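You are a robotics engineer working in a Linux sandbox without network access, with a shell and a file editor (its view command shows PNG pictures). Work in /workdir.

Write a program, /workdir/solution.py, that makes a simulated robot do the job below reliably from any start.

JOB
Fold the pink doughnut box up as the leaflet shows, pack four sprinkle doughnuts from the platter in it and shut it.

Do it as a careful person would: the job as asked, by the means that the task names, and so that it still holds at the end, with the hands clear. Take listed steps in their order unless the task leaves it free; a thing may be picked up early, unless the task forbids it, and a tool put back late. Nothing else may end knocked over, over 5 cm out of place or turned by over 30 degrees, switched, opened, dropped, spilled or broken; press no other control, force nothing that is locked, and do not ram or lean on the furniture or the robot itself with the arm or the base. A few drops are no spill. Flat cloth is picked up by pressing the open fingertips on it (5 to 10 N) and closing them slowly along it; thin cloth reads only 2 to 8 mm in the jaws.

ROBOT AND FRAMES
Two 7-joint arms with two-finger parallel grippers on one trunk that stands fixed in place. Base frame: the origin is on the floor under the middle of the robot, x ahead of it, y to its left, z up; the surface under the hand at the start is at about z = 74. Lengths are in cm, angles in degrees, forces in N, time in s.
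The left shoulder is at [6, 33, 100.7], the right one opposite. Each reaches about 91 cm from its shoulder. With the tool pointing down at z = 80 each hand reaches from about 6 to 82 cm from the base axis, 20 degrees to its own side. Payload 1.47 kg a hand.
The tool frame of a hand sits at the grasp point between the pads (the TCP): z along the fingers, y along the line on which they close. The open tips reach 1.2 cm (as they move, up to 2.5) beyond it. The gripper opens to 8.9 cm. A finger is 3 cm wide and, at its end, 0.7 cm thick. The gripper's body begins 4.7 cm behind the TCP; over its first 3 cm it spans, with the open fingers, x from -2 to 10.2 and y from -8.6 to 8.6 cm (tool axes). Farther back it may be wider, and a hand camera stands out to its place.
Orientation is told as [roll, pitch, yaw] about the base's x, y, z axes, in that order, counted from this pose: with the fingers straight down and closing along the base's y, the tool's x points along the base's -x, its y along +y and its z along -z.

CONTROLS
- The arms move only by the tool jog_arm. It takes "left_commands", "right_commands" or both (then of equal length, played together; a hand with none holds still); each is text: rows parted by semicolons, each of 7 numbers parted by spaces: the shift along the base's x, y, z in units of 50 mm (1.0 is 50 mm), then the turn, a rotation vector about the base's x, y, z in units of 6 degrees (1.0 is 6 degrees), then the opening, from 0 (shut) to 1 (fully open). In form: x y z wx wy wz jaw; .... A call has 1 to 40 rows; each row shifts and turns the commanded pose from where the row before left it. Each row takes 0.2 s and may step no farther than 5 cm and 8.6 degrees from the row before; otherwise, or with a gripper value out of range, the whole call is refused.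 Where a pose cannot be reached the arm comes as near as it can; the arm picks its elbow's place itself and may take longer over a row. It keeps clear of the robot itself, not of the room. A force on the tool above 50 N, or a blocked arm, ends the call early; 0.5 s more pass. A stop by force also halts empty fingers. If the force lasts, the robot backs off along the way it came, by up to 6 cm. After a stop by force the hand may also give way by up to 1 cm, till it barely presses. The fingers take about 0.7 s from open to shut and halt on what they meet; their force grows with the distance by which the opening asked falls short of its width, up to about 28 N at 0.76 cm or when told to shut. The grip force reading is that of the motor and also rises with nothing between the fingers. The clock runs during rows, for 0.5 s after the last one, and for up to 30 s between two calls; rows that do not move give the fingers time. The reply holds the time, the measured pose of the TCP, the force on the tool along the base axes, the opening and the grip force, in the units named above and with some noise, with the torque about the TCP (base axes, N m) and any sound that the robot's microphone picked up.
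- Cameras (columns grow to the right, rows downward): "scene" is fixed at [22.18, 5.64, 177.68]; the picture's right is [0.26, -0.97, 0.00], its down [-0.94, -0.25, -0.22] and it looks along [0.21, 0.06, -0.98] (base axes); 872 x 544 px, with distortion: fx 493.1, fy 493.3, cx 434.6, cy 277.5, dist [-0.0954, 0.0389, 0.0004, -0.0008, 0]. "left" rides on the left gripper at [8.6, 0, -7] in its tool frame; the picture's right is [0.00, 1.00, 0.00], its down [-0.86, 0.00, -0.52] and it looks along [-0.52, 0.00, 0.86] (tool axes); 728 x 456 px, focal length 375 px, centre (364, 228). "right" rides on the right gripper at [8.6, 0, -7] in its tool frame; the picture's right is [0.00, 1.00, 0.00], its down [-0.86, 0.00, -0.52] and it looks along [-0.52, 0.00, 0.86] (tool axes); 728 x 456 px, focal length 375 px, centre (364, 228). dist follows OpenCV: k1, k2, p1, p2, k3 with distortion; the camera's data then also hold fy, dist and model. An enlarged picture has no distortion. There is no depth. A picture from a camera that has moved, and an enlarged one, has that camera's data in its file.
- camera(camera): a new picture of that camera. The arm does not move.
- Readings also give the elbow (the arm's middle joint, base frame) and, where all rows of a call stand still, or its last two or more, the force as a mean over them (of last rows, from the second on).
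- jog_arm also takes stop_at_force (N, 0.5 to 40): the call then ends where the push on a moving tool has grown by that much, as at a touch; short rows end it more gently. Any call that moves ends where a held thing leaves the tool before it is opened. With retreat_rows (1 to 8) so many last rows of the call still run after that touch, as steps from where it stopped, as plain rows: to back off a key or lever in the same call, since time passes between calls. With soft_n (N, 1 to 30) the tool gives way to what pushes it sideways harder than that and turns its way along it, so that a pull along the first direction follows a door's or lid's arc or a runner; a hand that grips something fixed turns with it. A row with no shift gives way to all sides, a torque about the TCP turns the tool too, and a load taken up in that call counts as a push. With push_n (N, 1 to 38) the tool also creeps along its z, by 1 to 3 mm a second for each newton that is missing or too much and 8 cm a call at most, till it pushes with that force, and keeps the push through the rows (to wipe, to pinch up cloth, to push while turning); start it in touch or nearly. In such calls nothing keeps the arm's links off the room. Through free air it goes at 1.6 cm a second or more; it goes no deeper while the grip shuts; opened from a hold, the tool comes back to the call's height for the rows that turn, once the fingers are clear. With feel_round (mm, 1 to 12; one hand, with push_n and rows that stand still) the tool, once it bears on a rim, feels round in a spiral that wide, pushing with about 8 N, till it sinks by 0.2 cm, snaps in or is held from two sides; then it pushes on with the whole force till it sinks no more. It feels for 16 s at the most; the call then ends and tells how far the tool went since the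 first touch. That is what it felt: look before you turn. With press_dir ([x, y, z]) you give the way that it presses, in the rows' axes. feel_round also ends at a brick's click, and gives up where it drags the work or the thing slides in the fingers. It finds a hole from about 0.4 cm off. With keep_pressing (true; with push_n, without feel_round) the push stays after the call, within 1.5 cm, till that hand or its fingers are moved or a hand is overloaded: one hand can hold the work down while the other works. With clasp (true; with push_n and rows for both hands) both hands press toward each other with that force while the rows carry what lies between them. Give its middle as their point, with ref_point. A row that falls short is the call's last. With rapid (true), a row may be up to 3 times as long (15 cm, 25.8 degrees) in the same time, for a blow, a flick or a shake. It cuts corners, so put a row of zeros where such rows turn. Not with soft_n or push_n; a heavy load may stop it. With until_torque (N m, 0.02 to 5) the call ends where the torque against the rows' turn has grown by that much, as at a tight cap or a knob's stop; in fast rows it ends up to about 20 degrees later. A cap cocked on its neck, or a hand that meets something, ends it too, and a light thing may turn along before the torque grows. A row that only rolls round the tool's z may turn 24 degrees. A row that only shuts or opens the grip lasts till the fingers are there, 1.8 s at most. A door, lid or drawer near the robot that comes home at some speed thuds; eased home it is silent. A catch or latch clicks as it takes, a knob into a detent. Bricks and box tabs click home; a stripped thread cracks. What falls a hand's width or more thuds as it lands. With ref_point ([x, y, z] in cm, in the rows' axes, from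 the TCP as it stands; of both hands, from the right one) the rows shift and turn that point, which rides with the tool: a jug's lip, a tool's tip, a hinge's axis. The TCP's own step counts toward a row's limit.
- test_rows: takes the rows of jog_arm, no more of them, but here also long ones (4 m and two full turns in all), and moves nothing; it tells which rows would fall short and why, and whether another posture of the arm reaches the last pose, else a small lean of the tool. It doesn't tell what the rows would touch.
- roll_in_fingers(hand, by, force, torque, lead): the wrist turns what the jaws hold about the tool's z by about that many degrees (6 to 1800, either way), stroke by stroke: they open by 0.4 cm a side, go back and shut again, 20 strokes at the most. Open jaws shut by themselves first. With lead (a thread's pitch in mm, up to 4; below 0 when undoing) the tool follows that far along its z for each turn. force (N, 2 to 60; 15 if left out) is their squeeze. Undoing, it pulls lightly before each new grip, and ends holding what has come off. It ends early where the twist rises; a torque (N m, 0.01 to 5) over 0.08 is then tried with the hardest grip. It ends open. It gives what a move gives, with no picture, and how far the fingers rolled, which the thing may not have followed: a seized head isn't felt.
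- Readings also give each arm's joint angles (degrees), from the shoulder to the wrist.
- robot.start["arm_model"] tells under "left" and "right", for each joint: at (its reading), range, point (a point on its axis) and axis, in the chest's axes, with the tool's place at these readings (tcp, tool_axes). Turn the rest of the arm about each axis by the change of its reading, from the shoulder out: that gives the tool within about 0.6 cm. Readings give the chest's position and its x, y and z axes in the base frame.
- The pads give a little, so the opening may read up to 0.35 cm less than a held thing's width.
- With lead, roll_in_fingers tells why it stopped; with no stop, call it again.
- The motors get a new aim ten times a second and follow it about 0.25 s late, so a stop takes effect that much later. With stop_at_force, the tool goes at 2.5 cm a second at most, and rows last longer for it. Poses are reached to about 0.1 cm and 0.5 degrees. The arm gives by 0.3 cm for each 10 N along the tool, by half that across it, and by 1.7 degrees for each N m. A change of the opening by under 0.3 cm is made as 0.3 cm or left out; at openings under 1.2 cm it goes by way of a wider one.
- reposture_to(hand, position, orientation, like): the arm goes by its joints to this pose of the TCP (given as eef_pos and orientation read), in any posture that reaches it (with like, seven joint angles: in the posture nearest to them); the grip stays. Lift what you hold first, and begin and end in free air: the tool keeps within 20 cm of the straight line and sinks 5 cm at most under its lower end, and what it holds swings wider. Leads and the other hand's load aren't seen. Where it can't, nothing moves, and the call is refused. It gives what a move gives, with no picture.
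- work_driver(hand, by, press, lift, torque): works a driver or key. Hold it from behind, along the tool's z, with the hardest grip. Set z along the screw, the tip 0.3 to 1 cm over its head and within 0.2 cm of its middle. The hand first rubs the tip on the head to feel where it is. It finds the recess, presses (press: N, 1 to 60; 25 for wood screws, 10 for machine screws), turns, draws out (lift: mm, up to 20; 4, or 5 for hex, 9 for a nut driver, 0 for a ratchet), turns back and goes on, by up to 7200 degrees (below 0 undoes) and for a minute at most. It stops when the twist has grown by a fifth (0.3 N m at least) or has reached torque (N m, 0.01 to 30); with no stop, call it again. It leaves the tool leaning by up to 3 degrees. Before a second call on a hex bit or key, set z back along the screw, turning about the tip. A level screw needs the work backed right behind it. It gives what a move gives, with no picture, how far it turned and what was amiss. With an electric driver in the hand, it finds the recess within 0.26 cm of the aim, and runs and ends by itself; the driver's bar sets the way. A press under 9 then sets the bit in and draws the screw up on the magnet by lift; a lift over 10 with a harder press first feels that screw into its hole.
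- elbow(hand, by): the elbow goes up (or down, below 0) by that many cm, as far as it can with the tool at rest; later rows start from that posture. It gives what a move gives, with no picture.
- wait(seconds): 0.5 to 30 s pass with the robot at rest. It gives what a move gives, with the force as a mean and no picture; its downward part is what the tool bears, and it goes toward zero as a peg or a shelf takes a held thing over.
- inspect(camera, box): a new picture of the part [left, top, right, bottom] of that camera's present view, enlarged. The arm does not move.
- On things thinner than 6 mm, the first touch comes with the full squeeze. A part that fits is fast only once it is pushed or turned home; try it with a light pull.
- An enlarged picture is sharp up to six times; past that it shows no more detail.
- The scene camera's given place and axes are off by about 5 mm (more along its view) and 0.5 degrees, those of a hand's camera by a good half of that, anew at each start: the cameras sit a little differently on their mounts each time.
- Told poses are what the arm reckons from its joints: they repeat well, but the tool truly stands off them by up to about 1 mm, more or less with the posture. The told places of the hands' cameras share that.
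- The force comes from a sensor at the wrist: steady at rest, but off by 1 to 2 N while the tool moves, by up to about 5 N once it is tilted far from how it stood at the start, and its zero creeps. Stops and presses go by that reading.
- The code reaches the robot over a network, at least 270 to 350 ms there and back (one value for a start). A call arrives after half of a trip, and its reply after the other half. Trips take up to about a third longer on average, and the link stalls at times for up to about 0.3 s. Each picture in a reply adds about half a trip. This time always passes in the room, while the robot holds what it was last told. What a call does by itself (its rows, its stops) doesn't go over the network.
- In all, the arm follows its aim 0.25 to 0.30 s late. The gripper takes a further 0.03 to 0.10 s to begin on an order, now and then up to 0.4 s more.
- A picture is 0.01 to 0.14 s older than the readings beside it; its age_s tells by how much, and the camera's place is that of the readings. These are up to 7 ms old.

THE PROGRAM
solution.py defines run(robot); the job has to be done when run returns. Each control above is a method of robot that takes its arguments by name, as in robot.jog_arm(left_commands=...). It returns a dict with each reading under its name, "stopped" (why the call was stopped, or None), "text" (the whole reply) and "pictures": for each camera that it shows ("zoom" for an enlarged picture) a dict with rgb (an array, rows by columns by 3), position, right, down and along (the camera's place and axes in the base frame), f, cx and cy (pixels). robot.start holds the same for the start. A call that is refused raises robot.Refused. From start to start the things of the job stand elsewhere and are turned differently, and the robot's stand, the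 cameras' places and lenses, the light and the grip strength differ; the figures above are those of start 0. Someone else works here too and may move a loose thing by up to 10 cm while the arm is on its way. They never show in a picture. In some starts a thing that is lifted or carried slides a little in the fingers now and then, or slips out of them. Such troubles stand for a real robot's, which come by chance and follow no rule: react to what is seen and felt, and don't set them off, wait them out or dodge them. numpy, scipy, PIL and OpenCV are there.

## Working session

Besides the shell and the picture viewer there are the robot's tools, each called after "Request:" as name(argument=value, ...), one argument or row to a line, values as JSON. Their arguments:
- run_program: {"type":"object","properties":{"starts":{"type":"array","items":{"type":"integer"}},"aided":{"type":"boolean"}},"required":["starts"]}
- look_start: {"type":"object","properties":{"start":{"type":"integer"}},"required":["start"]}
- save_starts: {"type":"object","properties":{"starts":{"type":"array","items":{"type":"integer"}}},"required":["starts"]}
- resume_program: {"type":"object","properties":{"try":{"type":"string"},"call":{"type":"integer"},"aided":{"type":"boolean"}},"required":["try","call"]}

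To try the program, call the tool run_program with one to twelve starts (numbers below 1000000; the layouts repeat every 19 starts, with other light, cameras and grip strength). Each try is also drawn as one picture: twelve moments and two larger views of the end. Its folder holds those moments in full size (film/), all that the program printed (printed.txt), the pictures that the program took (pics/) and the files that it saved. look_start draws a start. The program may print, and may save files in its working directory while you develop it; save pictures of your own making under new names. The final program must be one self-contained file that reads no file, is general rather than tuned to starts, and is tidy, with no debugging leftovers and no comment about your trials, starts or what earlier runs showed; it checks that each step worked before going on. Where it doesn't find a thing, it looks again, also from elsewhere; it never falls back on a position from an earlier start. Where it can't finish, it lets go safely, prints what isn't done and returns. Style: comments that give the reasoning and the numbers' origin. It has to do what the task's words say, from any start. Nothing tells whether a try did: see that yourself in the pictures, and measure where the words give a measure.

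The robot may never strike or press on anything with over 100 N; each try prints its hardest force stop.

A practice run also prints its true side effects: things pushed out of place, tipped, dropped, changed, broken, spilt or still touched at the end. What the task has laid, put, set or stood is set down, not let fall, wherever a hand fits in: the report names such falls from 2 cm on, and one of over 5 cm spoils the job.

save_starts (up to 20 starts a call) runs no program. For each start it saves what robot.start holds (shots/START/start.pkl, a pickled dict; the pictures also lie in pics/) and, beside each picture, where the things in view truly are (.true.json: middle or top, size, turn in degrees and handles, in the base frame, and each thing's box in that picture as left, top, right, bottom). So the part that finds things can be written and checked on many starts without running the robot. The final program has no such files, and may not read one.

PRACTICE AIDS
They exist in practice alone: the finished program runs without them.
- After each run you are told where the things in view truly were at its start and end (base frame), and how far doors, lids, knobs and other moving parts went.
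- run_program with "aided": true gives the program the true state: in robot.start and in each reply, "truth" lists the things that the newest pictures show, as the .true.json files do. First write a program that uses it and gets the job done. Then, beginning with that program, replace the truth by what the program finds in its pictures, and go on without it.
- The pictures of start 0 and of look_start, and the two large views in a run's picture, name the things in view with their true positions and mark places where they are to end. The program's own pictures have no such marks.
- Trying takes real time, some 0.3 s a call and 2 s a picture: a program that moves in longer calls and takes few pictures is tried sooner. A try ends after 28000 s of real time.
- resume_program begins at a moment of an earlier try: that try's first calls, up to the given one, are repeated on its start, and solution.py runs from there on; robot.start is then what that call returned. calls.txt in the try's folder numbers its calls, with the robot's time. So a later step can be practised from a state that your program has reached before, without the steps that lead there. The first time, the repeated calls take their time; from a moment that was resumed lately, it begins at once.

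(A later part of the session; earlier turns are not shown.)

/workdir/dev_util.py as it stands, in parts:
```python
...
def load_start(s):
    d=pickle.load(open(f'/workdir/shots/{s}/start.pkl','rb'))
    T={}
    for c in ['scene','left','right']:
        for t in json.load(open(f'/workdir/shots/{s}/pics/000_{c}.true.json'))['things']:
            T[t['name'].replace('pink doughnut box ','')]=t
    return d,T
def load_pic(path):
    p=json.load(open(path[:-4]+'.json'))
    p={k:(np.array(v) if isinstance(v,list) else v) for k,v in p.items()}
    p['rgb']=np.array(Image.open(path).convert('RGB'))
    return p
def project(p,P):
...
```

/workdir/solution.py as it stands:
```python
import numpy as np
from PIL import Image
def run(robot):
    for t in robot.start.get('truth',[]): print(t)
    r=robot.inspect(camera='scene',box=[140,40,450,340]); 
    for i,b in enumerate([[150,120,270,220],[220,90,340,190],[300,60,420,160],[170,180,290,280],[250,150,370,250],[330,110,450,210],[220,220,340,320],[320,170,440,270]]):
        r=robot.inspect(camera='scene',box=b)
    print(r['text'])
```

View /workdir/v/lay.png

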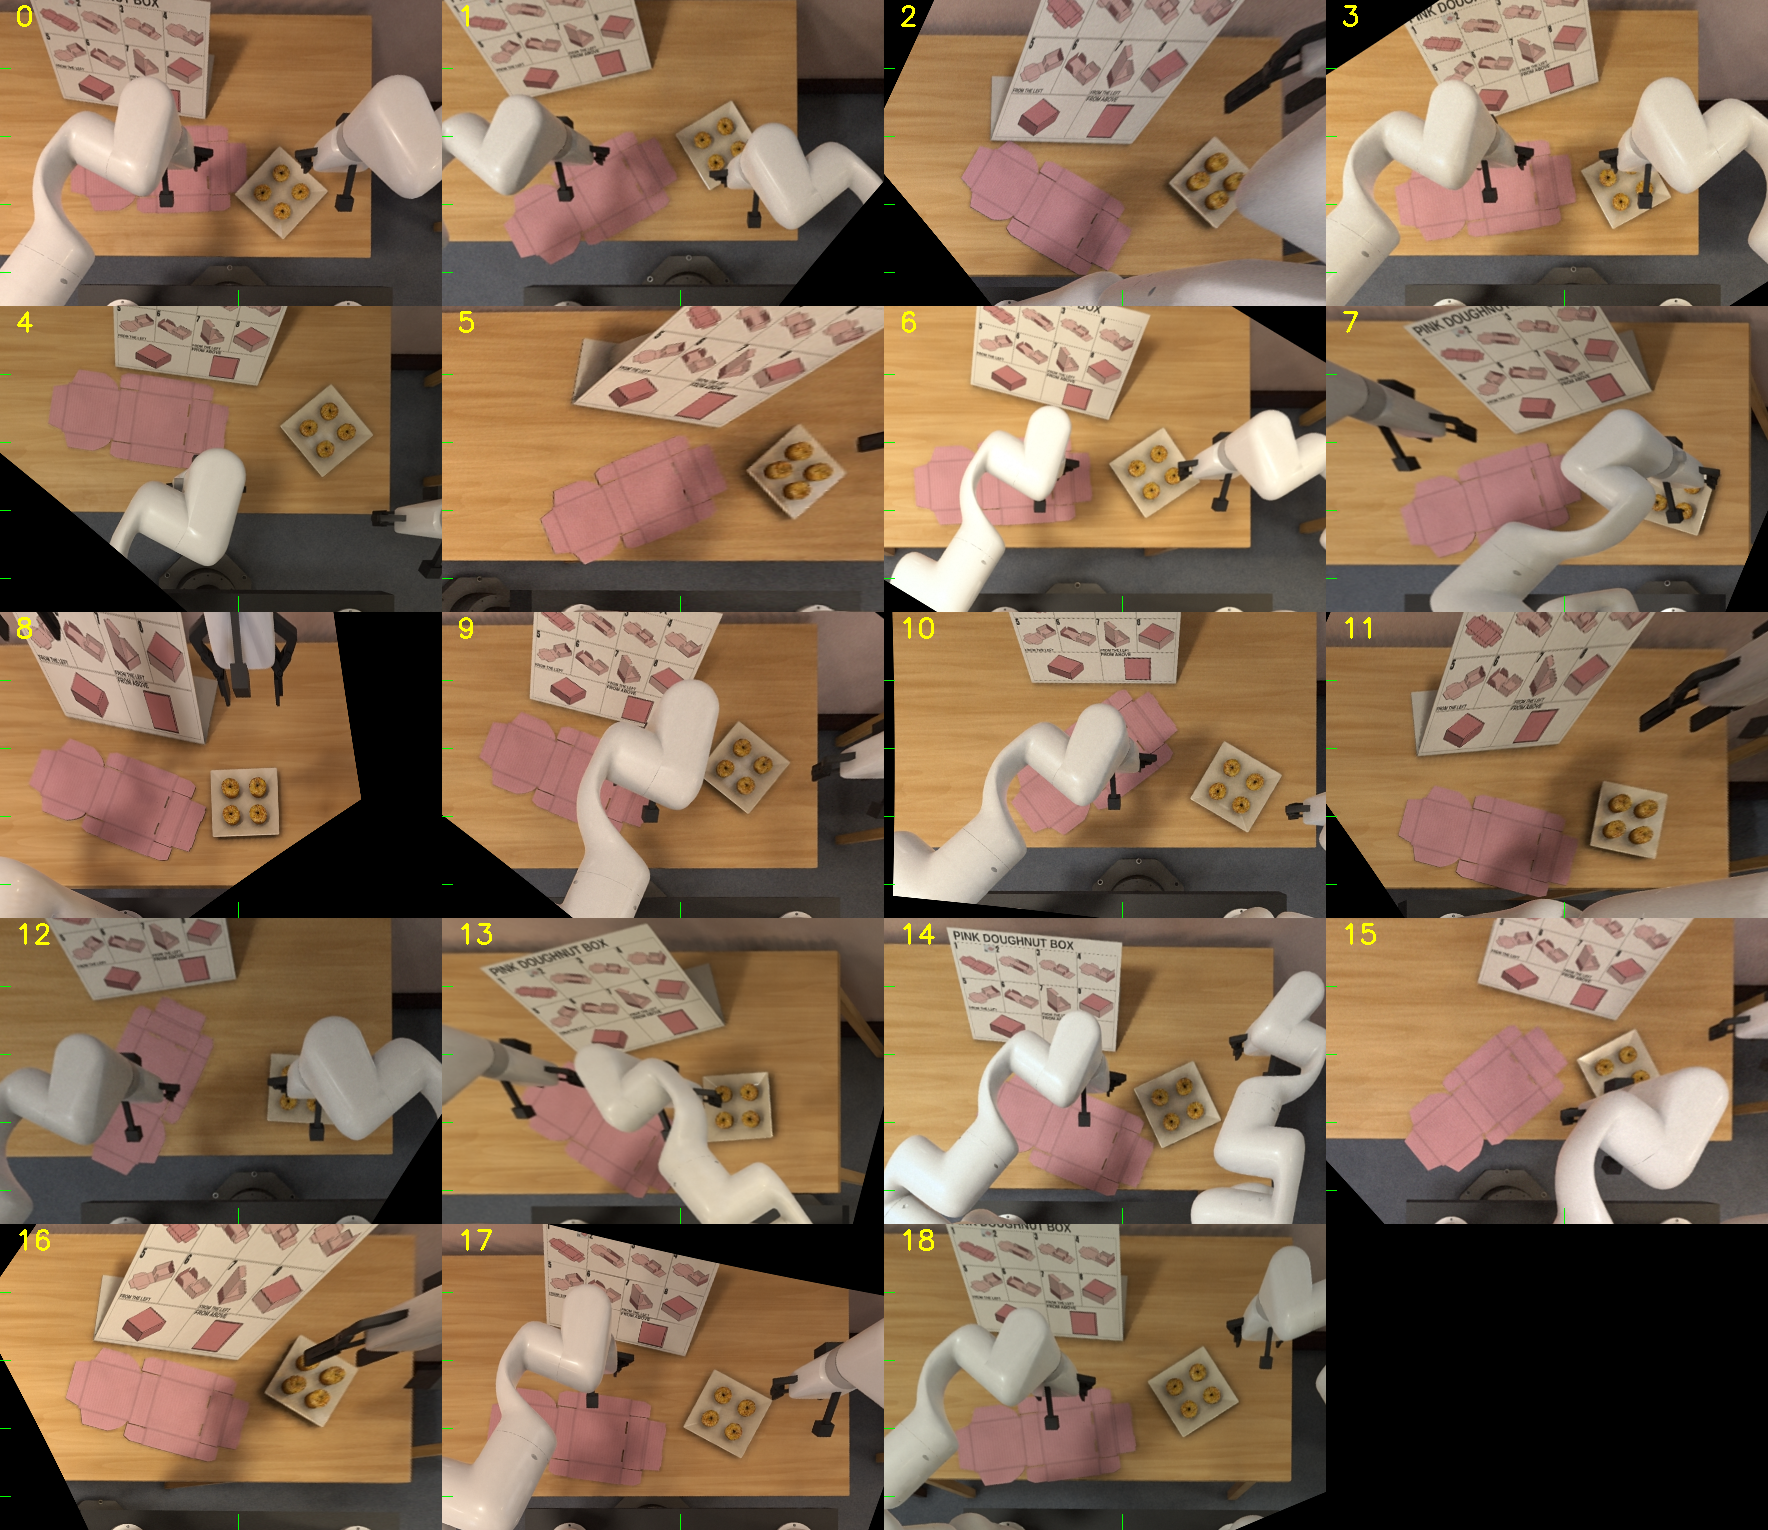

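```bash
cd /workdir; mkdir -p src exp; cat > src/a_base.py <<'E'
import numpy as np
import cv2
from scipy.spatial.transform import Rotation, Slerp

DOWN = np.diag([-1.0, 1.0, -1.0])
HANDS = ("left", "right")

def rot(axis, deg):
    a = np.eye(3)["xyz".index(axis)] if isinstance(axis, str) else np.asarray(axis, float)
    return Rotation.from_rotvec(a / np.linalg.norm(a) * np.radians(deg)).as_matrix()

def turn_between(Ra, Rb):
    return np.degrees(Rotation.from_matrix(Rb @ Ra.T).as_rotvec())

class Arms:
    def __init__(self, robot):
        self.robot = robot
        self.last = robot.start
        self.aim = {h: self.measured(h) for h in HANDS}
        self.jaw = {h: min(1.0, robot.start[h + "_gripper_width"] / 8.88) for h in HANDS}
    def measured(self, h):
        r = self.last
        return (np.array(r[h + "_eef_pos"], float),
                Rotation.from_euler("xyz", r[h + "_orientation"], degrees=True).as_matrix() @ DOWN)
    def force(self, h):
        return np.array(self.last[h + "_contact_force"], float)
    def rows(self, h, way, step, turn):
        p, R = self.aim[h]; jaw = self.jaw[h]; out = []
        for w in way:
            q = p if w[0] is None else np.asarray(w[0], float)
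            Q = R if len(w) < 2 or w[1] is None else w[1]
            jaw = jaw if len(w) < 3 or w[2] is None else w[2]
            rv = turn_between(R, Q)
            n = max(1, int(np.ceil(max(np.linalg.norm(q - p) / step, np.linalg.norm(rv) / turn) - 1e-6)))
            out += [np.r_[(q - p) / n / 5, rv / n / 6, jaw]] * n
            p, R = q, Q
        return out
    def go(self, left=None, right=None, step=4.0, turn=8.0, **kw):
        ways = {h: w for h, w in zip(HANDS, (left, right)) if w}
        rows = {h: self.rows(h, w, step, turn) for h, w in ways.items()}
        n = max(len(r) for r in rows.values())
        for h, r in rows.items():
            r += [np.r_[np.zeros(6), r[-1][6]]] * (n - len(r))
        for i in range(0, n, 40):
            cmd = {h + "_commands": ";".join(" ".join("%.5f" % v for v in x) for x in r[i:i + 40]) for h, r in rows.items()}
            self.last = self.robot.jog_arm(**cmd, **kw)
            for h, r in rows.items():
                p, R = self.aim[h]
                for x in r[i:i + 40]:
                    p = p + x[:3] * 5
                    R = Rotation.from_rotvec(np.radians(x[3:6] * 6)).as_matrix() @ R
                    self.jaw[h] = x[6]
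                self.aim[h] = (p, R)
            if self.last["stopped"] or 'push_n' in kw or 'soft_n' in kw:
                for h in rows:
                    self.aim[h] = self.measured(h)
            if self.last["stopped"]:
                return self.last["stopped"]
        return None
E
cat > mk.sh <<'E'
#!/bin/bash
# usage: mk.sh exp/file.py  -> solution.py
cat src/a_base.py "$@" > solution.py
E
chmod +x mk.sh
cat > exp/e1.py <<'E'
def run(robot):
    A=Arms(robot)
    def show(tag,h):
        r=A.last
        print(tag,r['clock'],r[h+'_eef_pos'],r[h+'_orientation'],r[h+'_contact_force'],r[h+'_gripper_width'],r[h+'_joint angles'],'aim',A.aim[h][0].round(2),r['stopped'],list(r['pictures']))
    c=np.array([44.6,11.7,74.0]); B=rot('z',23)
    A.go(right=[([40,-40,104],None)]); show('r','right'); print(A.last['text'])
    R=B@rot('y',31)@DOWN
    def camat(pc,R): return pc-R@np.array([8.6,0,-7])
    for v in (7,):
        A.go(left=[(camat(c+B@[0,v,38],R),R)]); show('l','left')
    print(A.last['text'])
    seen={}
    for x0 in (0,182,364,546):
        for y0 in (40,160,280):
            r=robot.inspect(camera='left',box=[x0,y0,x0+182,y0+120])
            for t in r.get('truth',[]): seen[t['name']]=t
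    for t in seen.values(): print(t)
    # touch table & card with shut fingers
    for uv in ([0,0],[17,0]):
        p=c+B@[uv[0],uv[1],0]
        A.go(left=[(p+[0,0,10],B@DOWN,0.0),(p+[0,0,3.6],)]); show('above','left')
        A.go(left=[(p+[0,0,1.0],)],step=0.15,stop_at_force=3); show('touch','left'); print(A.last['text'])
        A.last=robot.wait(seconds=0.5); show('wait','left')
        A.go(left=[(A.aim['left'][0]+[0,0,-0.1],)]); show('deeper','left')
        A.go(left=[(A.aim['left'][0]+[0,0,-0.1],)]); show('deeper','left')
        A.go(left=[(p+[0,0,10],)]); show('up','left')
E
./mk.sh exp/e1.py
```

```text
(no output)
```

Request:
run_program(
  starts=[5],
  aided=true,
)

```text
start 5: the program ran to its end; ended at 30 s after 26 calls; force stops 0; side effects: none; picture: runs/003_start5/film.png
truly, at the start (base frame, cm): pink doughnut box middle [44.6, 11.7, 74.1], turned 23.0 degrees; sprinkle doughnut middle [50.2, -19.8, 75.7], turned -107.0 degrees; pink doughnut box inside top [44.5, 11.8, 74.3], turned 23.0 degrees; sprinkle doughnut middle [49.6, -30.8, 75.7], turned 43.0 degrees; sprinkle doughnut middle [44.4, -25.0, 75.7], turned -177.0 degrees; sprinkle doughnut middle [55.4, -25.4, 75.7], turned 113.0 degrees; platter middle [49.9, -25.2, 74.9], turned 43.0 degrees; pink doughnut box front wall middle [48.8, 1.8, 74.1], turned to -0.0 degrees (shut 90.0, open 0.0); pink doughnut box wall top middle [49.9, -0.9, 74.1], turned to -0.0 degrees (shut 90.0, open 0.0); pink doughnut box left side middle [35.2, 7.7, 74.1], turned to -0.0 degrees (shut 90.0, open 0.0); pink doughnut box left front ear middle [39.4, -2.2, 74.1], turned to -0.0 degrees (shut 90.0, open 0.0); pink doughnut box right side middle [54.0, 15.6, 74.1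], turned to -0.0 degrees (shut 90.0, open 0.0); pink doughnut box inner wall middle [51.0, -3.5, 74.1], turned to 0.0 degrees (shut 90.0, open 0.0); pink doughnut box right front ear middle [58.2, 5.7, 74.1], turned to -0.0 degrees (shut 90.0, open 0.0); pink doughnut box back wall middle [40.4, 21.5, 74.1], turned to -0.0 degrees (shut 90.0, open 0.0); pink doughnut box left back ear middle [31.0, 17.5, 74.1], turned to 0.0 degrees (shut 90.0, open 0.0)
truly, at the end (base frame, cm): pink doughnut box middle [44.6, 11.6, 74.2], turned 23.0 degrees; sprinkle doughnut middle [50.2, -19.8, 75.7], turned -107.0 degrees; pink doughnut box inside top [44.5, 11.8, 74.3], turned 23.0 degrees; sprinkle doughnut middle [49.6, -30.8, 75.7], turned 43.0 degrees; sprinkle doughnut middle [44.4, -25.0, 75.7], turned -177.0 degrees; sprinkle doughnut middle [55.4, -25.4, 75.7], turned 113.0 degrees; pink doughnut box right side middle [54.0, 15.6, 74.2], turned to 0.0 degrees (shut 90.0, open 0.0); leaflet middle [75.9, 13.2, 87.3], turned -99.0 degrees; pink doughnut box right back ear middle [49.8, 25.4, 74.2], turned to 0.0 degrees (shut 90.0, open 0.0); pink doughnut box right front ear middle [58.2, 5.7, 74.2], turned to 0.0 degrees (shut 90.0, open 0.0); pink doughnut box back wall middle [40.4, 21.5, 74.2], turned to 0.0 degrees (shut 90.0, open 0.0); pink doughnut box front wall middle [48.8, 1.8, 74.2], turned to 0.0 degrees (shut 90.0, open 0.0); pink doughnut box wall top middle [49.9, -0.9, 74.2], turned to -0.0 degrees (shut 90.0, open 0.0); pink doughnut box right lid wing middle [44.8, 34.8, 74.1], turned to 0.0 degrees (shut 90.0, open 0.0); pink doughnut box inner wall middle [51.0, -3.5, 74.2], turned to -0.0 degrees (shut 90.0, open 0.0); pink doughnut box lid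 middle [36.5, 30.9, 74.1], turned to -0.0 degrees (shut 90.0, open 0.0)
truly, parts that move: pink doughnut box front wall turns from 90 (shut) to 0 (open) degrees: -0 at the start, -0 to -0 on the way, 0 at the end; pink doughnut box wall top turns from 90 (shut) to 0 (open) degrees: -0 at the start, -0 to -0 on the way, -0 at the end; pink doughnut box left side turns from 90 (shut) to 0 (open) degrees: -0 at the start, -0 to -0 on the way, 0 at the end; pink doughnut box left front ear turns from 90 (shut) to 0 (open) degrees: -0 at the start, -0 to -0 on the way, 0 at the end; pink doughnut box right side turns from 90 (shut) to 0 (open) degrees: -0 at the start, -0 to -0 on the way, 0 at the end; pink doughnut box inner wall turns from 90 (shut) to 0 (open) degrees: 0 at the start, 0 to 0 on the way, -0 at the end; pink doughnut box right front ear turns from 90 (shut) to 0 (open) degrees: -0 at the start, -0 to -0 on the way, 0 at the end; pink doughnut box back wall turns from 90 (shut) to 0 (open) degrees: -0 at the start, -0 to -0 on the way, 0 at the end
0.0 [26.6, 15.7, 2.2, 135.0, -1.0, 29.5, -127.3] aim [44.6  11.67 76.76] None []
deeper 16.9 [44.62, 11.67, 76.75] [0.0, 0.1, 23.1] [-0.2, 0.2, 2.7] 0.0 [26.6, 15.7, 2.2, 134.9, -1.0, 29.4, -127.2] aim [44.6  11.67 76.66] None []
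deeper 18.0 [44.62, 11.67, 76.74] [0.0, 0.1, 23.1] [-0.8, 0.7, 5.6] 0.0 [26.6, 15.7, 2.2, 134.9, -1.0, 29.4, -127.2] aim [44.6  11.67 76.56] None []
up 19.3 [44.56, 11.72, 84.06] [-0.1, 0.0, 23.1] [0.2, 0.5, 0.2] 0.0 [25.8, 5.6, 3.1, 133.2, -0.3, 41.2, -127.8] aim [44.6 11.7 84. ] None []
above 21.6 [60.33, 18.4, 77.69] [-0.1, -0.2, 23.0] [0.0, 0.3, 0.0] 0.0 [16.9, 32.0, -2.0, 106.3, 1.5, 41.5, -142.9] aim [60.25 18.34 77.6 ] None []
touch 24.5 [60.25, 18.31, 76.44] [0.0, -0.2, 23.0] [0.0, 0.0, 0.2] 0.0 [16.8, 33.4, -1.8, 106.4, 1.4, 40.0, -142.8] aim [60.25 18.31 76.44] stopped in row 10 (left hand): the force on the tool changed by as much as was asked; the commanded pose now lies on the row's line, as far along as the tool got []
clock: 24.5
left_eef_pos: [60.25, 18.31, 76.44]
left_orientation: [0.0, -0.2, 23.0]
left_contact_force: [0.0, 0.0, 0.2]
left_wrist_torque: [0.03, 0.01, -0.01]
left_gripper_width: 0.0
left_finger_force: 20.3
left_joint angles: [16.8, 33.4, -1.8, 106.4, 1.4, 40.0, -142.8]
left_elbow: [25.7, 27.19, 122.32]
right_eef_pos: [40.0, -40.02, 104.0]
right_orientation: [0.0, 0.0, 0.1]
right_contact_force: [0.2, 0.0, -0.4]
right_wrist_torque: [0.0, 0.01, 0.0]
right_gripper_width: 8.88
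right_finger_force: 0.0
right_joint angles: [57.5, -46.6, -48.6, 127.3, -33.1, 88.0, -159.2]
right_elbow: [-0.8, -51.1, 123.29]
left joints allow a turn about the tool's z of: [70.0, -350.0]
chest position: [-0.0, 0.01, 100.69]
chest axes: [[1.0, 0.0, 0.0], [0.0, 1.0, 0.0], [0.0, 0.0, 1.0]]
stopped in row 10 (left hand): the force on the tool changed by as much as was asked; the commanded pose now lies on the row's line, as far along as the tool got
wait 25.8 [60.25, 18.31, 76.44] [-0.1, -0.2, 23.0] [0.1, 0.1, 0.4] 0.0 [16.8, 33.4, -1.8, 106.5, 1.4, 40.0, -142.7] aim [60.25 18.31 76.44] None []
deeper 26.9 [60.26, 18.3, 76.44] [-0.1, -0.2, 23.0] [-0.8, 0.2, 2.1] 0.0 [16.8, 33.4, -1.8, 106.4, 1.4, 40.0, -142.8] aim [60.25 18.31 76.34] None []
deeper 28.0 [60.26, 18.3, 76.43] [-0.1, -0.1, 23.0] [-1.0, 0.4, 4.4] 0.0 [16.8, 33.4, -1.8, 106.3, 1.4, 40.1, -142.8] aim [60.25 18.31 76.24] None []
up 29.4 [60.26, 18.46, 84.06] [-0.1, -0.2, 23.0] [0.3, -0.2, 0.4] 0.0 [16.1, 25.4, -1.2, 104.8, 0.5, 49.5, -142.3] aim [60.25 18.34 84.  ] None []
```

```bash
cd /workdir; ls runs/003_start5/pics | head -50 | tr '\n' ' '; grep "name" runs/003_start5/printed.txt | sed 's/pink doughnut box//; s/.moves.: .turns., //; s/, .shut_open.*//' ; grep -E "^(r|l|above|touch|wait) " runs/003_start5/printed.txt | cut -c1-200
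```

```text
000_left.json 000_left.png 000_right.json 000_right.png 000_scene.json 000_scene.png 003_zoom.json 003_zoom.png 004_zoom.json 004_zoom.png 005_zoom.json 005_zoom.png 006_zoom.json 006_zoom.png 008_zoom.json 008_zoom.png 009_zoom.json 009_zoom.png 010_zoom.json 010_zoom.png 011_zoom.json 011_zoom.png 012_zoom.json 012_zoom.png 013_zoom.json 013_zoom.png 014_zoom.json 014_zoom.png 015_zoom.json 015_zoom.png {'name': '', 'centre': [44.6, 11.7, 74.1], 'size': [15.3, 16.3, 0.3], 'yaw': 23.0, 'tilt': 0, 'foot_top_z': [74.0, 74.3]}
{'name': 'sprinkle doughnut', 'centre': [55.4, -25.4, 75.7], 'size': [4.7, 4.9, 2.2], 'yaw': 113.0, 'tilt': 0, 'foot_top_z': [74.6, 76.8]}
{'name': ' inside', 'top': [44.5, 11.8, 74.3], 'size': [12.6, 12.6], 'yaw': 23.0}
{'name': ' back wall', 'centre': [40.4, 21.5, 74.1], 'axis': [0.92, 0.39, 0.0], 'pivot': [41.4, 19.2, 74.1], 'now': -0.0
{'name': ' right back ear', 'centre': [49.8, 25.5, 74.1], 'handles': [[48.6, 27.3, 74.1]], 'axis': [0.92, 0.39, 0.0], 'pivot': [51.0, 22.9, 74.1], 'now': 0.0
{'name': ' right side', 'centre': [54.0, 15.6, 74.1], 'axis': [0.39, -0.92, 0.0], 'pivot': [51.6, 14.6, 74.1], 'now': -0.0
{'name': ' lid', 'centre': [36.5, 30.9, 74.1], 'axis': [0.92, 0.39, 0.0], 'pivot': [39.4, 23.9, 74.1], 'now': 0.0
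{'name': ' left back ear', 'centre': [31.0, 17.5, 74.1], 'handles': [[31.1, 19.9, 74.1]], 'axis': [0.92, 0.39, 0.0], 'pivot': [32.1, 14.9, 74.1], 'now': 0.0
{'name': ' right lid wing', 'centre': [44.8, 34.8, 74.1], 'handles': [[45.7, 36.5, 74.1]], 'axis': [0.39, -0.92, 0.0], 'pivot': [43.1, 33.7, 74.1], 'now': 0.0
{'name': ' left side', 'centre': [35.2, 7.7, 74.1], 'axis': [-0.39, 0.92, 0.0], 'pivot': [37.5, 8.7, 74.1], 'now': -0.0
{'name': ' front wall', 'centre': [48.8, 1.8, 74.1], 'axis': [-0.92, -0.39, 0.0], 'pivot': [47.8, 4.1, 74.1], 'now': -0.0
{'name': ' right front ear', 'centre': [58.2, 5.7, 74.1], 'handles': [[58.7, 3.5, 74.1]], 'axis': [-0.92, -0.39, 0.0], 'pivot': [57.1, 8.4, 74.1], 'now': -0.0
{'name': ' left lid wing', 'centre': [27.9, 27.7, 74.1], 'handles': [[26.0, 28.2, 74.1]], 'axis': [-0.39, 0.92, 0.0], 'pivot': [29.8, 28.1, 74.1], 'now': 0.0
r 1.6 [40.0, -40.02, 104.03] [0.1, -0.3, 0.1] [0.2, 0.2, -0.1] 8.88 [57.4, -46.9, -48.5, 127.5, -33.2, 87.8, -159.1] aim [ 40. -40. 104.] None []
l 3.6 [45.35, 19.66, 101.61] [-0.1, 30.8, 23.1] [-0.4, 0.1, 0.8] 8.88 [15.6, 9.2, -7.3, 97.9, 16.9, 99.7, -149.9] aim [ 45.33  19.62 101.57] None []
above 12.1 [44.55, 11.72, 77.57] [0.1, 0.2, 23.1] [0.1, 0.0, -0.1] 0.0 [26.7, 14.4, 2.1, 135.0, -0.8, 30.8, -127.4] aim [44.6 11.7 77.6] None []
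touch 14.5 [44.6, 11.67, 76.76] [0.0, 0.1, 23.1] [0.7, -0.3, 0.6] 0.0 [26.6, 15.7, 2.2, 135.0, -1.0, 29.5, -127.3] aim [44.6  11.67 76.76] stopped in row 8 (left hand): the force on the tool changed b
wait 15.8 [44.6, 11.67, 76.76] [0.0, 0.1, 23.1] [0.2, 0.0, 0.4] 0.0 [26.6, 15.7, 2.2, 135.0, -1.0, 29.5, -127.3] aim [44.6  11.67 76.76] None []
above 21.6 [60.33, 18.4, 77.69] [-0.1, -0.2, 23.0] [0.0, 0.3, 0.0] 0.0 [16.9, 32.0, -2.0, 106.3, 1.5, 41.5, -142.9] aim [60.25 18.34 77.6 ] None []
touch 24.5 [60.25, 18.31, 76.44] [0.0, -0.2, 23.0] [0.0, 0.0, 0.2] 0.0 [16.8, 33.4, -1.8, 106.4, 1.4, 40.0, -142.8] aim [60.25 18.31 76.44] stopped in row 10 (left hand): the force on the tool changed
wait 25.8 [60.25, 18.31, 76.44] [-0.1, -0.2, 23.0] [0.1, 0.1, 0.4] 0.0 [16.8, 33.4, -1.8, 106.5, 1.4, 40.0, -142.7] aim [60.25 18.31 76.44] None []
```

View /workdir/runs/003_start5/film.png

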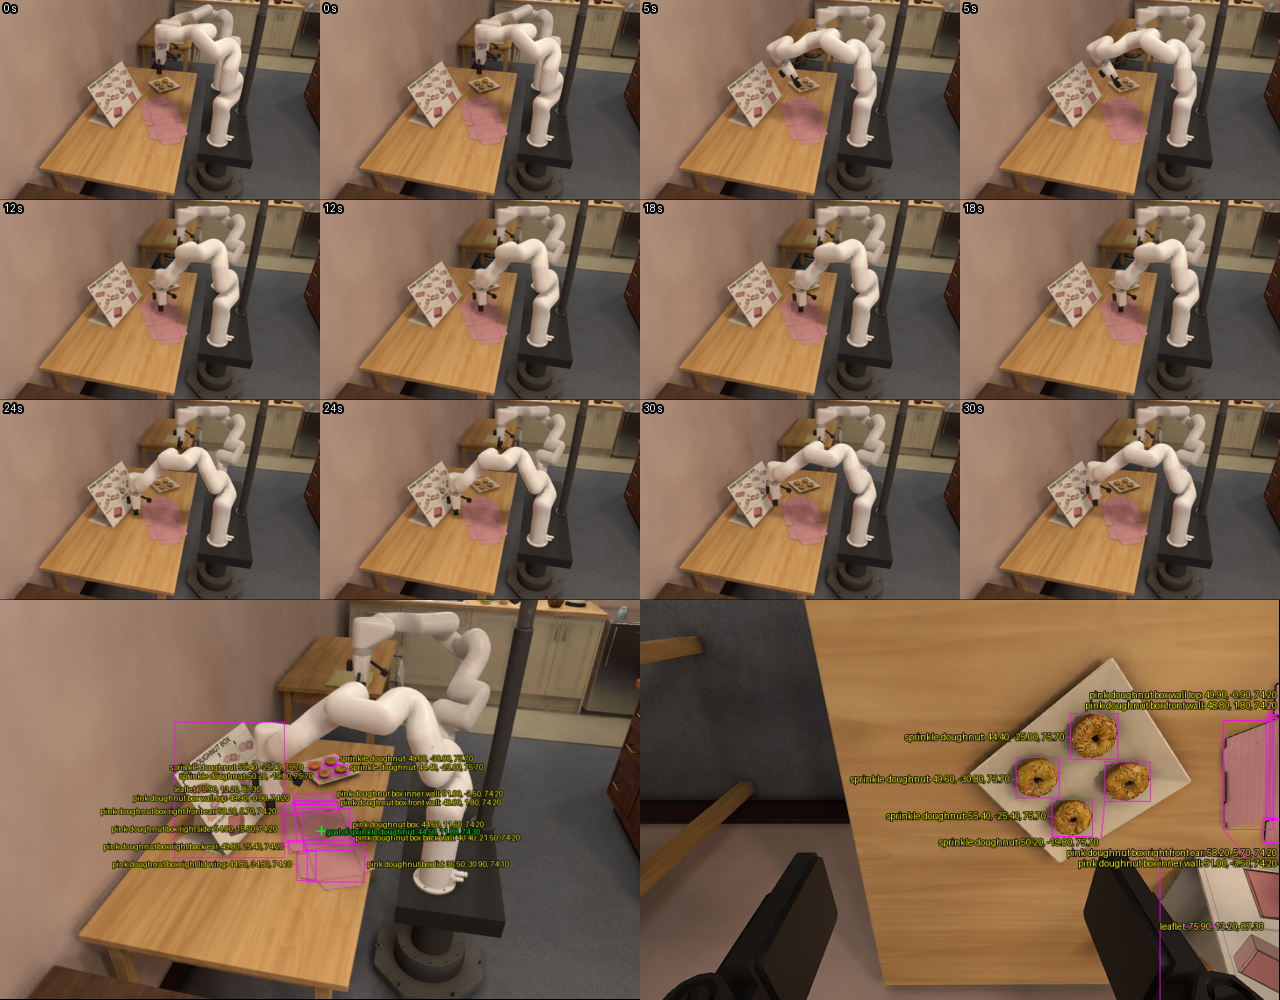

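```bash
cd /workdir; python3 -c "
from dev_util import *
import glob
th=np.radians(23); B=np.array([[np.cos(th),-np.sin(th),0],[np.sin(th),np.cos(th),0],[0,0,1]]); c=np.array([44.6,11.67,74.31])
res=30
U,V=np.meshgrid(np.arange(15,-15,-1/res),np.arange(37,-21,-1/res),indexing='ij')
P=np.stack([U,V,0*U],-1)@B.T+c
out=np.zeros(U.shape+(3,),np.uint8)
for f in sorted(glob.glob('runs/003_start5/pics/*zoom.png')):
    p=load_pic(f); uv=project(p,P).astype(np.float32)
    im=cv2.remap(p['rgb'],uv[...,0],uv[...,1],cv2.INTER_LINEAR)
    h,w=p['rgb'].shape[:2]
    m=(uv[...,0]>1)&(uv[...,0]<w-2)&(uv[...,1]>1)&(uv[...,1]<h-2)
    out[m]=im[m]
np.save('v/plan.npy',out)
for u in range(-14,15,2): cv2.putText(out,str(u),(0,int((15-u)*res)+4),0,0.45,(255,255,255),1); cv2.line(out,(25,int((15-u)*res)),(35,int((15-u)*res)),(255,255,255),1)
for v in range(-20,37,2): cv2.putText(out,str(v),(int((37-v)*res)-8,12),0,0.45,(255,255,255),1); cv2.line(out,(int((37-v)*res),15),(int((37-v)*res),25),(255,255,255),1)
Image.fromarray(out).save('v/plan.png')
"
```

```text
(no output)
```

View /workdir/v/plan.png

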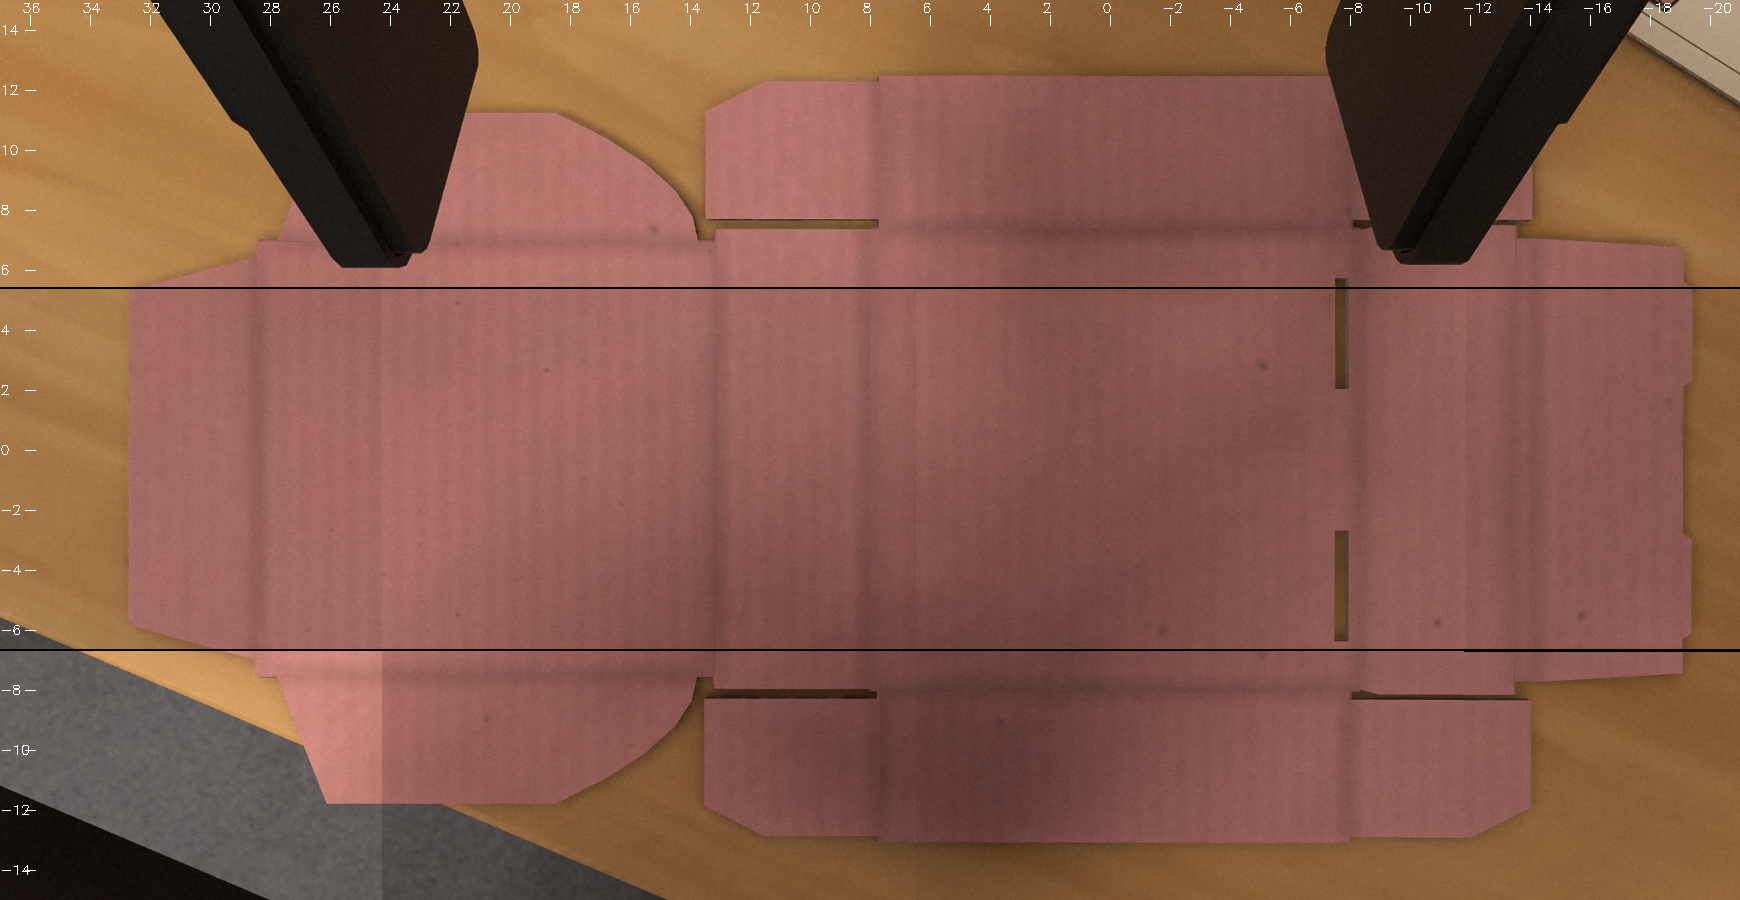

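```bash
cd /workdir; python3 -c "
from dev_util import *
from collections import defaultdict
D=defaultdict(list)
for s in range(19):
    d,T=load_start(s); b=T['pink doughnut box']; c=np.array(b['centre'])
    th=np.radians(b['yaw']); B=np.array([[np.cos(th),-np.sin(th),0],[np.sin(th),np.cos(th),0],[0,0,1]])
    for k,t in T.items():
        if 'pivot' in t: D[k].append(np.r_[((t['pivot']-c)@B)[:2],((t['centre']-c)@B)[:2]])
    if 'leaflet' in T: print(s,T['leaflet']['centre'],T['leaflet']['yaw'],end='; ')
print()
for k,v in D.items(): print(k,len(v),np.mean(v,0).round(2))
"
cat > exp/e2.py <<'E'
def look(eye,at,up=(0,0,1)):
    al=np.asarray(at,float)-eye; al/=np.linalg.norm(al)
    ri=np.cross(al,up); ri/=np.linalg.norm(ri); dn=np.cross(al,ri)
    C=np.array([[0,1,0],[-0.857,0,-0.516],[-0.516,0,0.857]]).T
    R=np.stack([ri,dn,al],1)@np.linalg.inv(C)
    R=Rotation.from_matrix(R).as_matrix()
    return np.asarray(eye)-R@[8.6,0,-7],R
def run(robot):
    A=Arms(robot)
    P=np.array([40,15,105.])
    p,R=look(np.array([40,-30,110.]),P+[0,0,5],up=(0,0,1))
    A.go(right=[([42,-30,105],None)])
    p,R=look(np.array([40,-32,108.]),P+[0,0,3],up=(0,0,1))
    print(robot.reposture_to(hand='right',position=list(p),orientation=list(Rotation.from_matrix(R@DOWN).as_euler('xyz',degrees=True)))['text'])
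    for yaw in (0,-90):
        for jaw in (1,0.5,0):
            A.go(left=[(P,rot('z',yaw)@DOWN,jaw),(P,),(P,),(P,)]); 
            robot.inspect(camera='right',box=[364-150,228-110,364+150,228+78])
E
./mk.sh exp/e2.py
```

```text
7 [78.9, -3.5, 87.3] -72.0; 8 [75.0, 28.7, 87.3] -102.0; 11 [70.2, 23.1, 87.3] -85.0; 13 [73.6, 11.1, 87.3] -76.0; 17 [75.5, 17.1, 87.3] -103.0; 
left side 17 [-7.660e+00  1.000e-02 -1.023e+01  0.000e+00]
left front ear 15 [-10.29  -7.81 -10.2  -10.74]
left back ear 13 [-10.28   7.82 -10.22  10.68]
front wall 19 [-1.000e-02 -8.150e+00  1.000e-02 -1.073e+01]
back wall 19 [ 0.000e+00  8.160e+00 -1.000e-02  1.073e+01]
wall top 17 [-2.000e-02 -1.326e+01 -1.000e-02 -1.360e+01]
inner wall 16 [-1.000e-02 -1.392e+01 -1.000e-02 -1.647e+01]
right side 17 [7.650e+00 1.000e-02 1.021e+01 2.000e-02]
right front ear 14 [ 10.28  -7.81  10.2  -10.74]
right back ear 10 [10.26  7.83 10.19 10.68]
right lid wing 2 [ 7.28 20.91  9.22 21.25]
lid 5 [3.000e-02 1.325e+01 2.000e-02 2.092e+01]
left lid wing 3 [-7.22 20.96 -9.16 21.24]
```

Request:
run_program(
  starts=[4],
)

```text
start 4: the program crashed; ended at 2 s after 2 calls; force stops 0; side effects: none; picture: runs/004_start4/film.png
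truly, at the start (base frame, cm): pink doughnut box middle [66.8, 22.6, 74.1], turned -8.0 degrees; sprinkle doughnut middle [64.6, -19.9, 75.7], turned 90.0 degrees; pink doughnut box inside top [66.8, 22.7, 74.3], turned -8.0 degrees; sprinkle doughnut middle [63.6, -30.9, 75.7], turned 20.0 degrees; sprinkle doughnut middle [69.5, -25.9, 75.7], turned 160.0 degrees; sprinkle doughnut middle [58.6, -24.8, 75.7], turned -50.0 degrees; pink doughnut box left front ear middle [55.2, 13.3, 74.1], turned to -0.0 degrees (shut 90.0, open 0.0); pink doughnut box left side middle [56.6, 24.0, 74.1], turned to -0.0 degrees (shut 90.0, open 0.0); pink doughnut box front wall middle [65.3, 11.9, 74.1], turned to -0.0 degrees (shut 90.0, open 0.0); pink doughnut box wall top middle [64.9, 9.1, 74.1], turned to -0.0 degrees (shut 90.0, open 0.0); pink doughnut box inner wall middle [64.5, 6.2, 74.1], turned to 0.0 degrees (shut 90.0, open 0.0); pink doughnut box left back ear middle [58.1, 34.5, 74.1], turned to 0.0 degrees (shut 90.0, open 0.0); platter middle [64.1, -25.3, 74.9], turned -50.0 degrees; pink doughnut box back wall middle [68.2, 33.2, 74.1], turned to -0.0 degrees (shut 90.0, open 0.0)
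truly, at the end (base frame, cm): pink doughnut box middle [66.8, 22.6, 74.1], turned -8.0 degrees; sprinkle doughnut middle [64.6, -19.9, 75.7], turned 90.0 degrees; pink doughnut box inside top [66.8, 22.7, 74.3], turned -8.0 degrees; sprinkle doughnut middle [63.6, -30.9, 75.7], turned 20.0 degrees; sprinkle doughnut middle [69.5, -25.9, 75.7], turned 160.0 degrees; sprinkle doughnut middle [58.6, -24.8, 75.7], turned -50.0 degrees; pink doughnut box left front ear middle [55.2, 13.3, 74.1], turned to -0.0 degrees (shut 90.0, open 0.0); pink doughnut box left side middle [56.6, 24.0, 74.1], turned to -0.0 degrees (shut 90.0, open 0.0); platter middle [64.1, -25.3, 74.9], turned -50.0 degrees; pink doughnut box front wall middle [65.3, 11.9, 74.1], turned to -0.0 degrees (shut 90.0, open 0.0); pink doughnut box wall top middle [64.9, 9.1, 74.1], turned to -0.0 degrees (shut 90.0, open 0.0); pink doughnut box inner wall middle [64.5, 6.2, 74.1], turned to 0.0 degrees (shut 90.0, open 0.0); pink doughnut box left back ear middle [58.1, 34.5, 74.1], turned to 0.0 degrees (shut 90.0, open 0.0); pink doughnut box back wall middle [68.2, 33.2, 74.1], turned to -0.0 degrees (shut 90.0, open 0.0)
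truly, parts that move: pink doughnut box left front ear turns from 90 (shut) to 0 (open) degrees: -0 at the start, -0 to -0 on the way, -0 at the end; pink doughnut box left side turns from 90 (shut) to 0 (open) degrees: -0 at the start, -0 to -0 on the way, -0 at the end; pink doughnut box front wall turns from 90 (shut) to 0 (open) degrees: -0 at the start, -0 to -0 on the way, -0 at the end; pink doughnut box wall top turns from 90 (shut) to 0 (open) degrees: -0 at the start, -0 to -0 on the way, -0 at the end; pink doughnut box inner wall turns from 90 (shut) to 0 (open) degrees: 0 at the start, 0 to 0 on the way, 0 at the end; pink doughnut box left back ear turns from 90 (shut) to 0 (open) degrees: 0 at the start, 0 to 0 on the way, 0 at the end; pink doughnut box back wall turns from 90 (shut) to 0 (open) degrees: -0 at the start, -0 to -0 on the way, -0 at the end
Traceback (most recent call last):
  File "solution.py", line 73, in run
    print(robot.reposture_to(hand='right',position=list(p),orientation=list(Rotation.from_matrix(R@DOWN).as_euler('xyz',degrees=True)))['text'])
          ~~~~~~~~~~~~~~~~~~^^^^^^^^^^^^^^^^^^^^^^^^^^^^^^^^^^^^^^^^^^^^^^^^^^^^^^^^^^^^^^^^^^^^^^^^^^^^^^^^^^^^^^^^^^^^^^^^^^^^^^^^^^^
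Refused: it found no way there; nothing moved
```

```bash
cd /workdir; cat > exp/e2.py <<'E'
def run(robot):
    A=Arms(robot)
    P=np.array([42,20,105.])
    A.go(right=[([42,-25,108],rot('z',90)@DOWN)],left=[(P,)])
    A.go(right=[([42,-15,115],rot('x',59)@rot('z',90)@DOWN)])
    print(A.last['text'])
    robot.camera(camera='right')
    for yaw in (0,-90):
        for jaw in (1,0.5,0):
            A.go(left=[(P,rot('z',yaw)@DOWN,jaw),(P,),(P,),(P,),(P,),(P,)]); 
            robot.inspect(camera='right',box=[364-160,228-90,364+160,228+110])
E
./mk.sh exp/e2.py
```

```text
(no output)
```

Request:
run_program(
  starts=[4],
  aided=true,
)

```text
start 4: the program ran to its end; ended at 25 s after 15 calls; force stops 0; side effects: none; picture: runs/005_start4/film.png
truly, at the start (base frame, cm): pink doughnut box middle [66.8, 22.6, 74.1], turned -8.0 degrees; sprinkle doughnut middle [64.6, -19.9, 75.7], turned 90.0 degrees; pink doughnut box inside top [66.8, 22.7, 74.3], turned -8.0 degrees; sprinkle doughnut middle [63.6, -30.9, 75.7], turned 20.0 degrees; sprinkle doughnut middle [69.5, -25.9, 75.7], turned 160.0 degrees; sprinkle doughnut middle [58.6, -24.8, 75.7], turned -50.0 degrees; pink doughnut box left front ear middle [55.2, 13.3, 74.1], turned to -0.0 degrees (shut 90.0, open 0.0); pink doughnut box left side middle [56.6, 24.0, 74.1], turned to -0.0 degrees (shut 90.0, open 0.0); pink doughnut box front wall middle [65.3, 11.9, 74.1], turned to -0.0 degrees (shut 90.0, open 0.0); pink doughnut box wall top middle [64.9, 9.1, 74.1], turned to -0.0 degrees (shut 90.0, open 0.0); pink doughnut box inner wall middle [64.5, 6.2, 74.1], turned to 0.0 degrees (shut 90.0, open 0.0); pink doughnut box left back ear middle [58.1, 34.5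, 74.1], turned to 0.0 degrees (shut 90.0, open 0.0); platter middle [64.1, -25.3, 74.9], turned -50.0 degrees; pink doughnut box back wall middle [68.2, 33.2, 74.1], turned to -0.0 degrees (shut 90.0, open 0.0)
truly, at the end (base frame, cm): pink doughnut box middle [66.8, 22.6, 74.1], turned -8.0 degrees; sprinkle doughnut middle [64.6, -19.9, 75.7], turned 90.0 degrees; pink doughnut box inside top [66.8, 22.7, 74.3], turned -8.0 degrees; sprinkle doughnut middle [63.6, -30.9, 75.7], turned 20.0 degrees; sprinkle doughnut middle [69.5, -25.9, 75.7], turned 160.0 degrees; sprinkle doughnut middle [58.6, -24.8, 75.7], turned -50.0 degrees; pink doughnut box left front ear middle [55.2, 13.3, 74.1], turned to -0.0 degrees (shut 90.0, open 0.0); pink doughnut box left side middle [56.6, 24.0, 74.1], turned to -0.0 degrees (shut 90.0, open 0.0); pink doughnut box left back ear middle [58.1, 34.5, 74.1], turned to 0.0 degrees (shut 90.0, open 0.0); pink doughnut box front wall middle [65.3, 11.9, 74.1], turned to -0.0 degrees (shut 90.0, open 0.0); pink doughnut box wall top middle [64.9, 9.1, 74.1], turned to -0.0 degrees (shut 90.0, open 0.0); pink doughnut box inner wall middle [64.5, 6.2, 74.1], turned to 0.0 degrees (shut 90.0, open 0.0); pink doughnut box back wall middle [68.2, 33.2, 74.1], turned to -0.0 degrees (shut 90.0, open 0.0); pink doughnut box left lid wing middle [60.6, 44.9, 74.1], turned to 0.0 degrees (shut 90.0, open 0.0)
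truly, parts that move: pink doughnut box left front ear turns from 90 (shut) to 0 (open) degrees: -0 at the start, -0 to -0 on the way, -0 at the end; pink doughnut box left side turns from 90 (shut) to 0 (open) degrees: -0 at the start, -0 to -0 on the way, -0 at the end; pink doughnut box front wall turns from 90 (shut) to 0 (open) degrees: -0 at the start, -0 to -0 on the way, -0 at the end; pink doughnut box wall top turns from 90 (shut) to 0 (open) degrees: -0 at the start, -0 to -0 on the way, -0 at the end; pink doughnut box inner wall turns from 90 (shut) to 0 (open) degrees: 0 at the start, 0 to 0 on the way, 0 at the end; pink doughnut box left back ear turns from 90 (shut) to 0 (open) degrees: 0 at the start, 0 to 0 on the way, 0 at the end; pink doughnut box back wall turns from 90 (shut) to 0 (open) degrees: -0 at the start, -0 to -0 on the way, -0 at the end; pink doughnut box left lid wing turns from 90 (shut) to 0 (open) degrees: 0 at the start, 0 to 0 on the way, 0 at the end
clock: 5.3
left_eef_pos: [41.99, 19.96, 104.95]
left_orientation: [0.0, 0.0, 0.1]
left_contact_force: [-0.1, -0.1, 0.0]
left_wrist_torque: [0.0, -0.02, 0.0]
left_gripper_width: 8.89
left_finger_force: 0.0
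left_joint angles: [37.8, -19.5, -15.1, 122.2, -5.2, 76.7, -155.2]
left_elbow: [2.91, 37.19, 130.0]
right_eef_pos: [41.7, -18.05, 113.02]
right_orientation: [6.4, -41.1, 80.5]
right_contact_force: [0.7, -0.2, -0.1]
right_wrist_torque: [0.03, 0.14, 0.06]
right_gripper_width: 8.89
right_finger_force: 0.0
right_joint angles: [158.2, -116.0, -9.6, 117.0, -74.1, 130.0, -175.3]
right_elbow: [32.92, -42.81, 92.51]
right hand out of reach, approached as far as the arm can: row 6 (row 6: joint 2, 7 at its end (1 is at the shoulder); short by 0.5 cm and 3.0 degrees)
right joints allow a turn about the tool's z of: [360.0, 0.0]
chest position: [0.01, 0.0, 100.69]
chest axes: [[1.0, 0.0, -0.0001], [0.0, 1.0, 0.0001], [0.0001, -0.0001, 1.0]]
```

```bash
cd /workdir; ls runs/005_start4/pics/*.png; python3 -c "
from PIL import Image
import glob
fs=sorted(glob.glob('runs/005_start4/pics/*.png'))[3:]
W=Image.new('RGB',(500*4,313*2))
for i,f in enumerate(fs):
    W.paste(Image.open(f).resize((500,313)),(500*(i%4),313*(i//4)))
W.save('v/t.png')
"
```

```text
runs/005_start4/pics/000_left.png
runs/005_start4/pics/000_right.png
runs/005_start4/pics/000_scene.png
runs/005_start4/pics/004_right.png
runs/005_start4/pics/006_zoom.png
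runs/005_start4/pics/009_zoom.png
runs/005_start4/pics/011_zoom.png
runs/005_start4/pics/014_zoom.png
runs/005_start4/pics/016_zoom.png
runs/005_start4/pics/019_zoom.png
```

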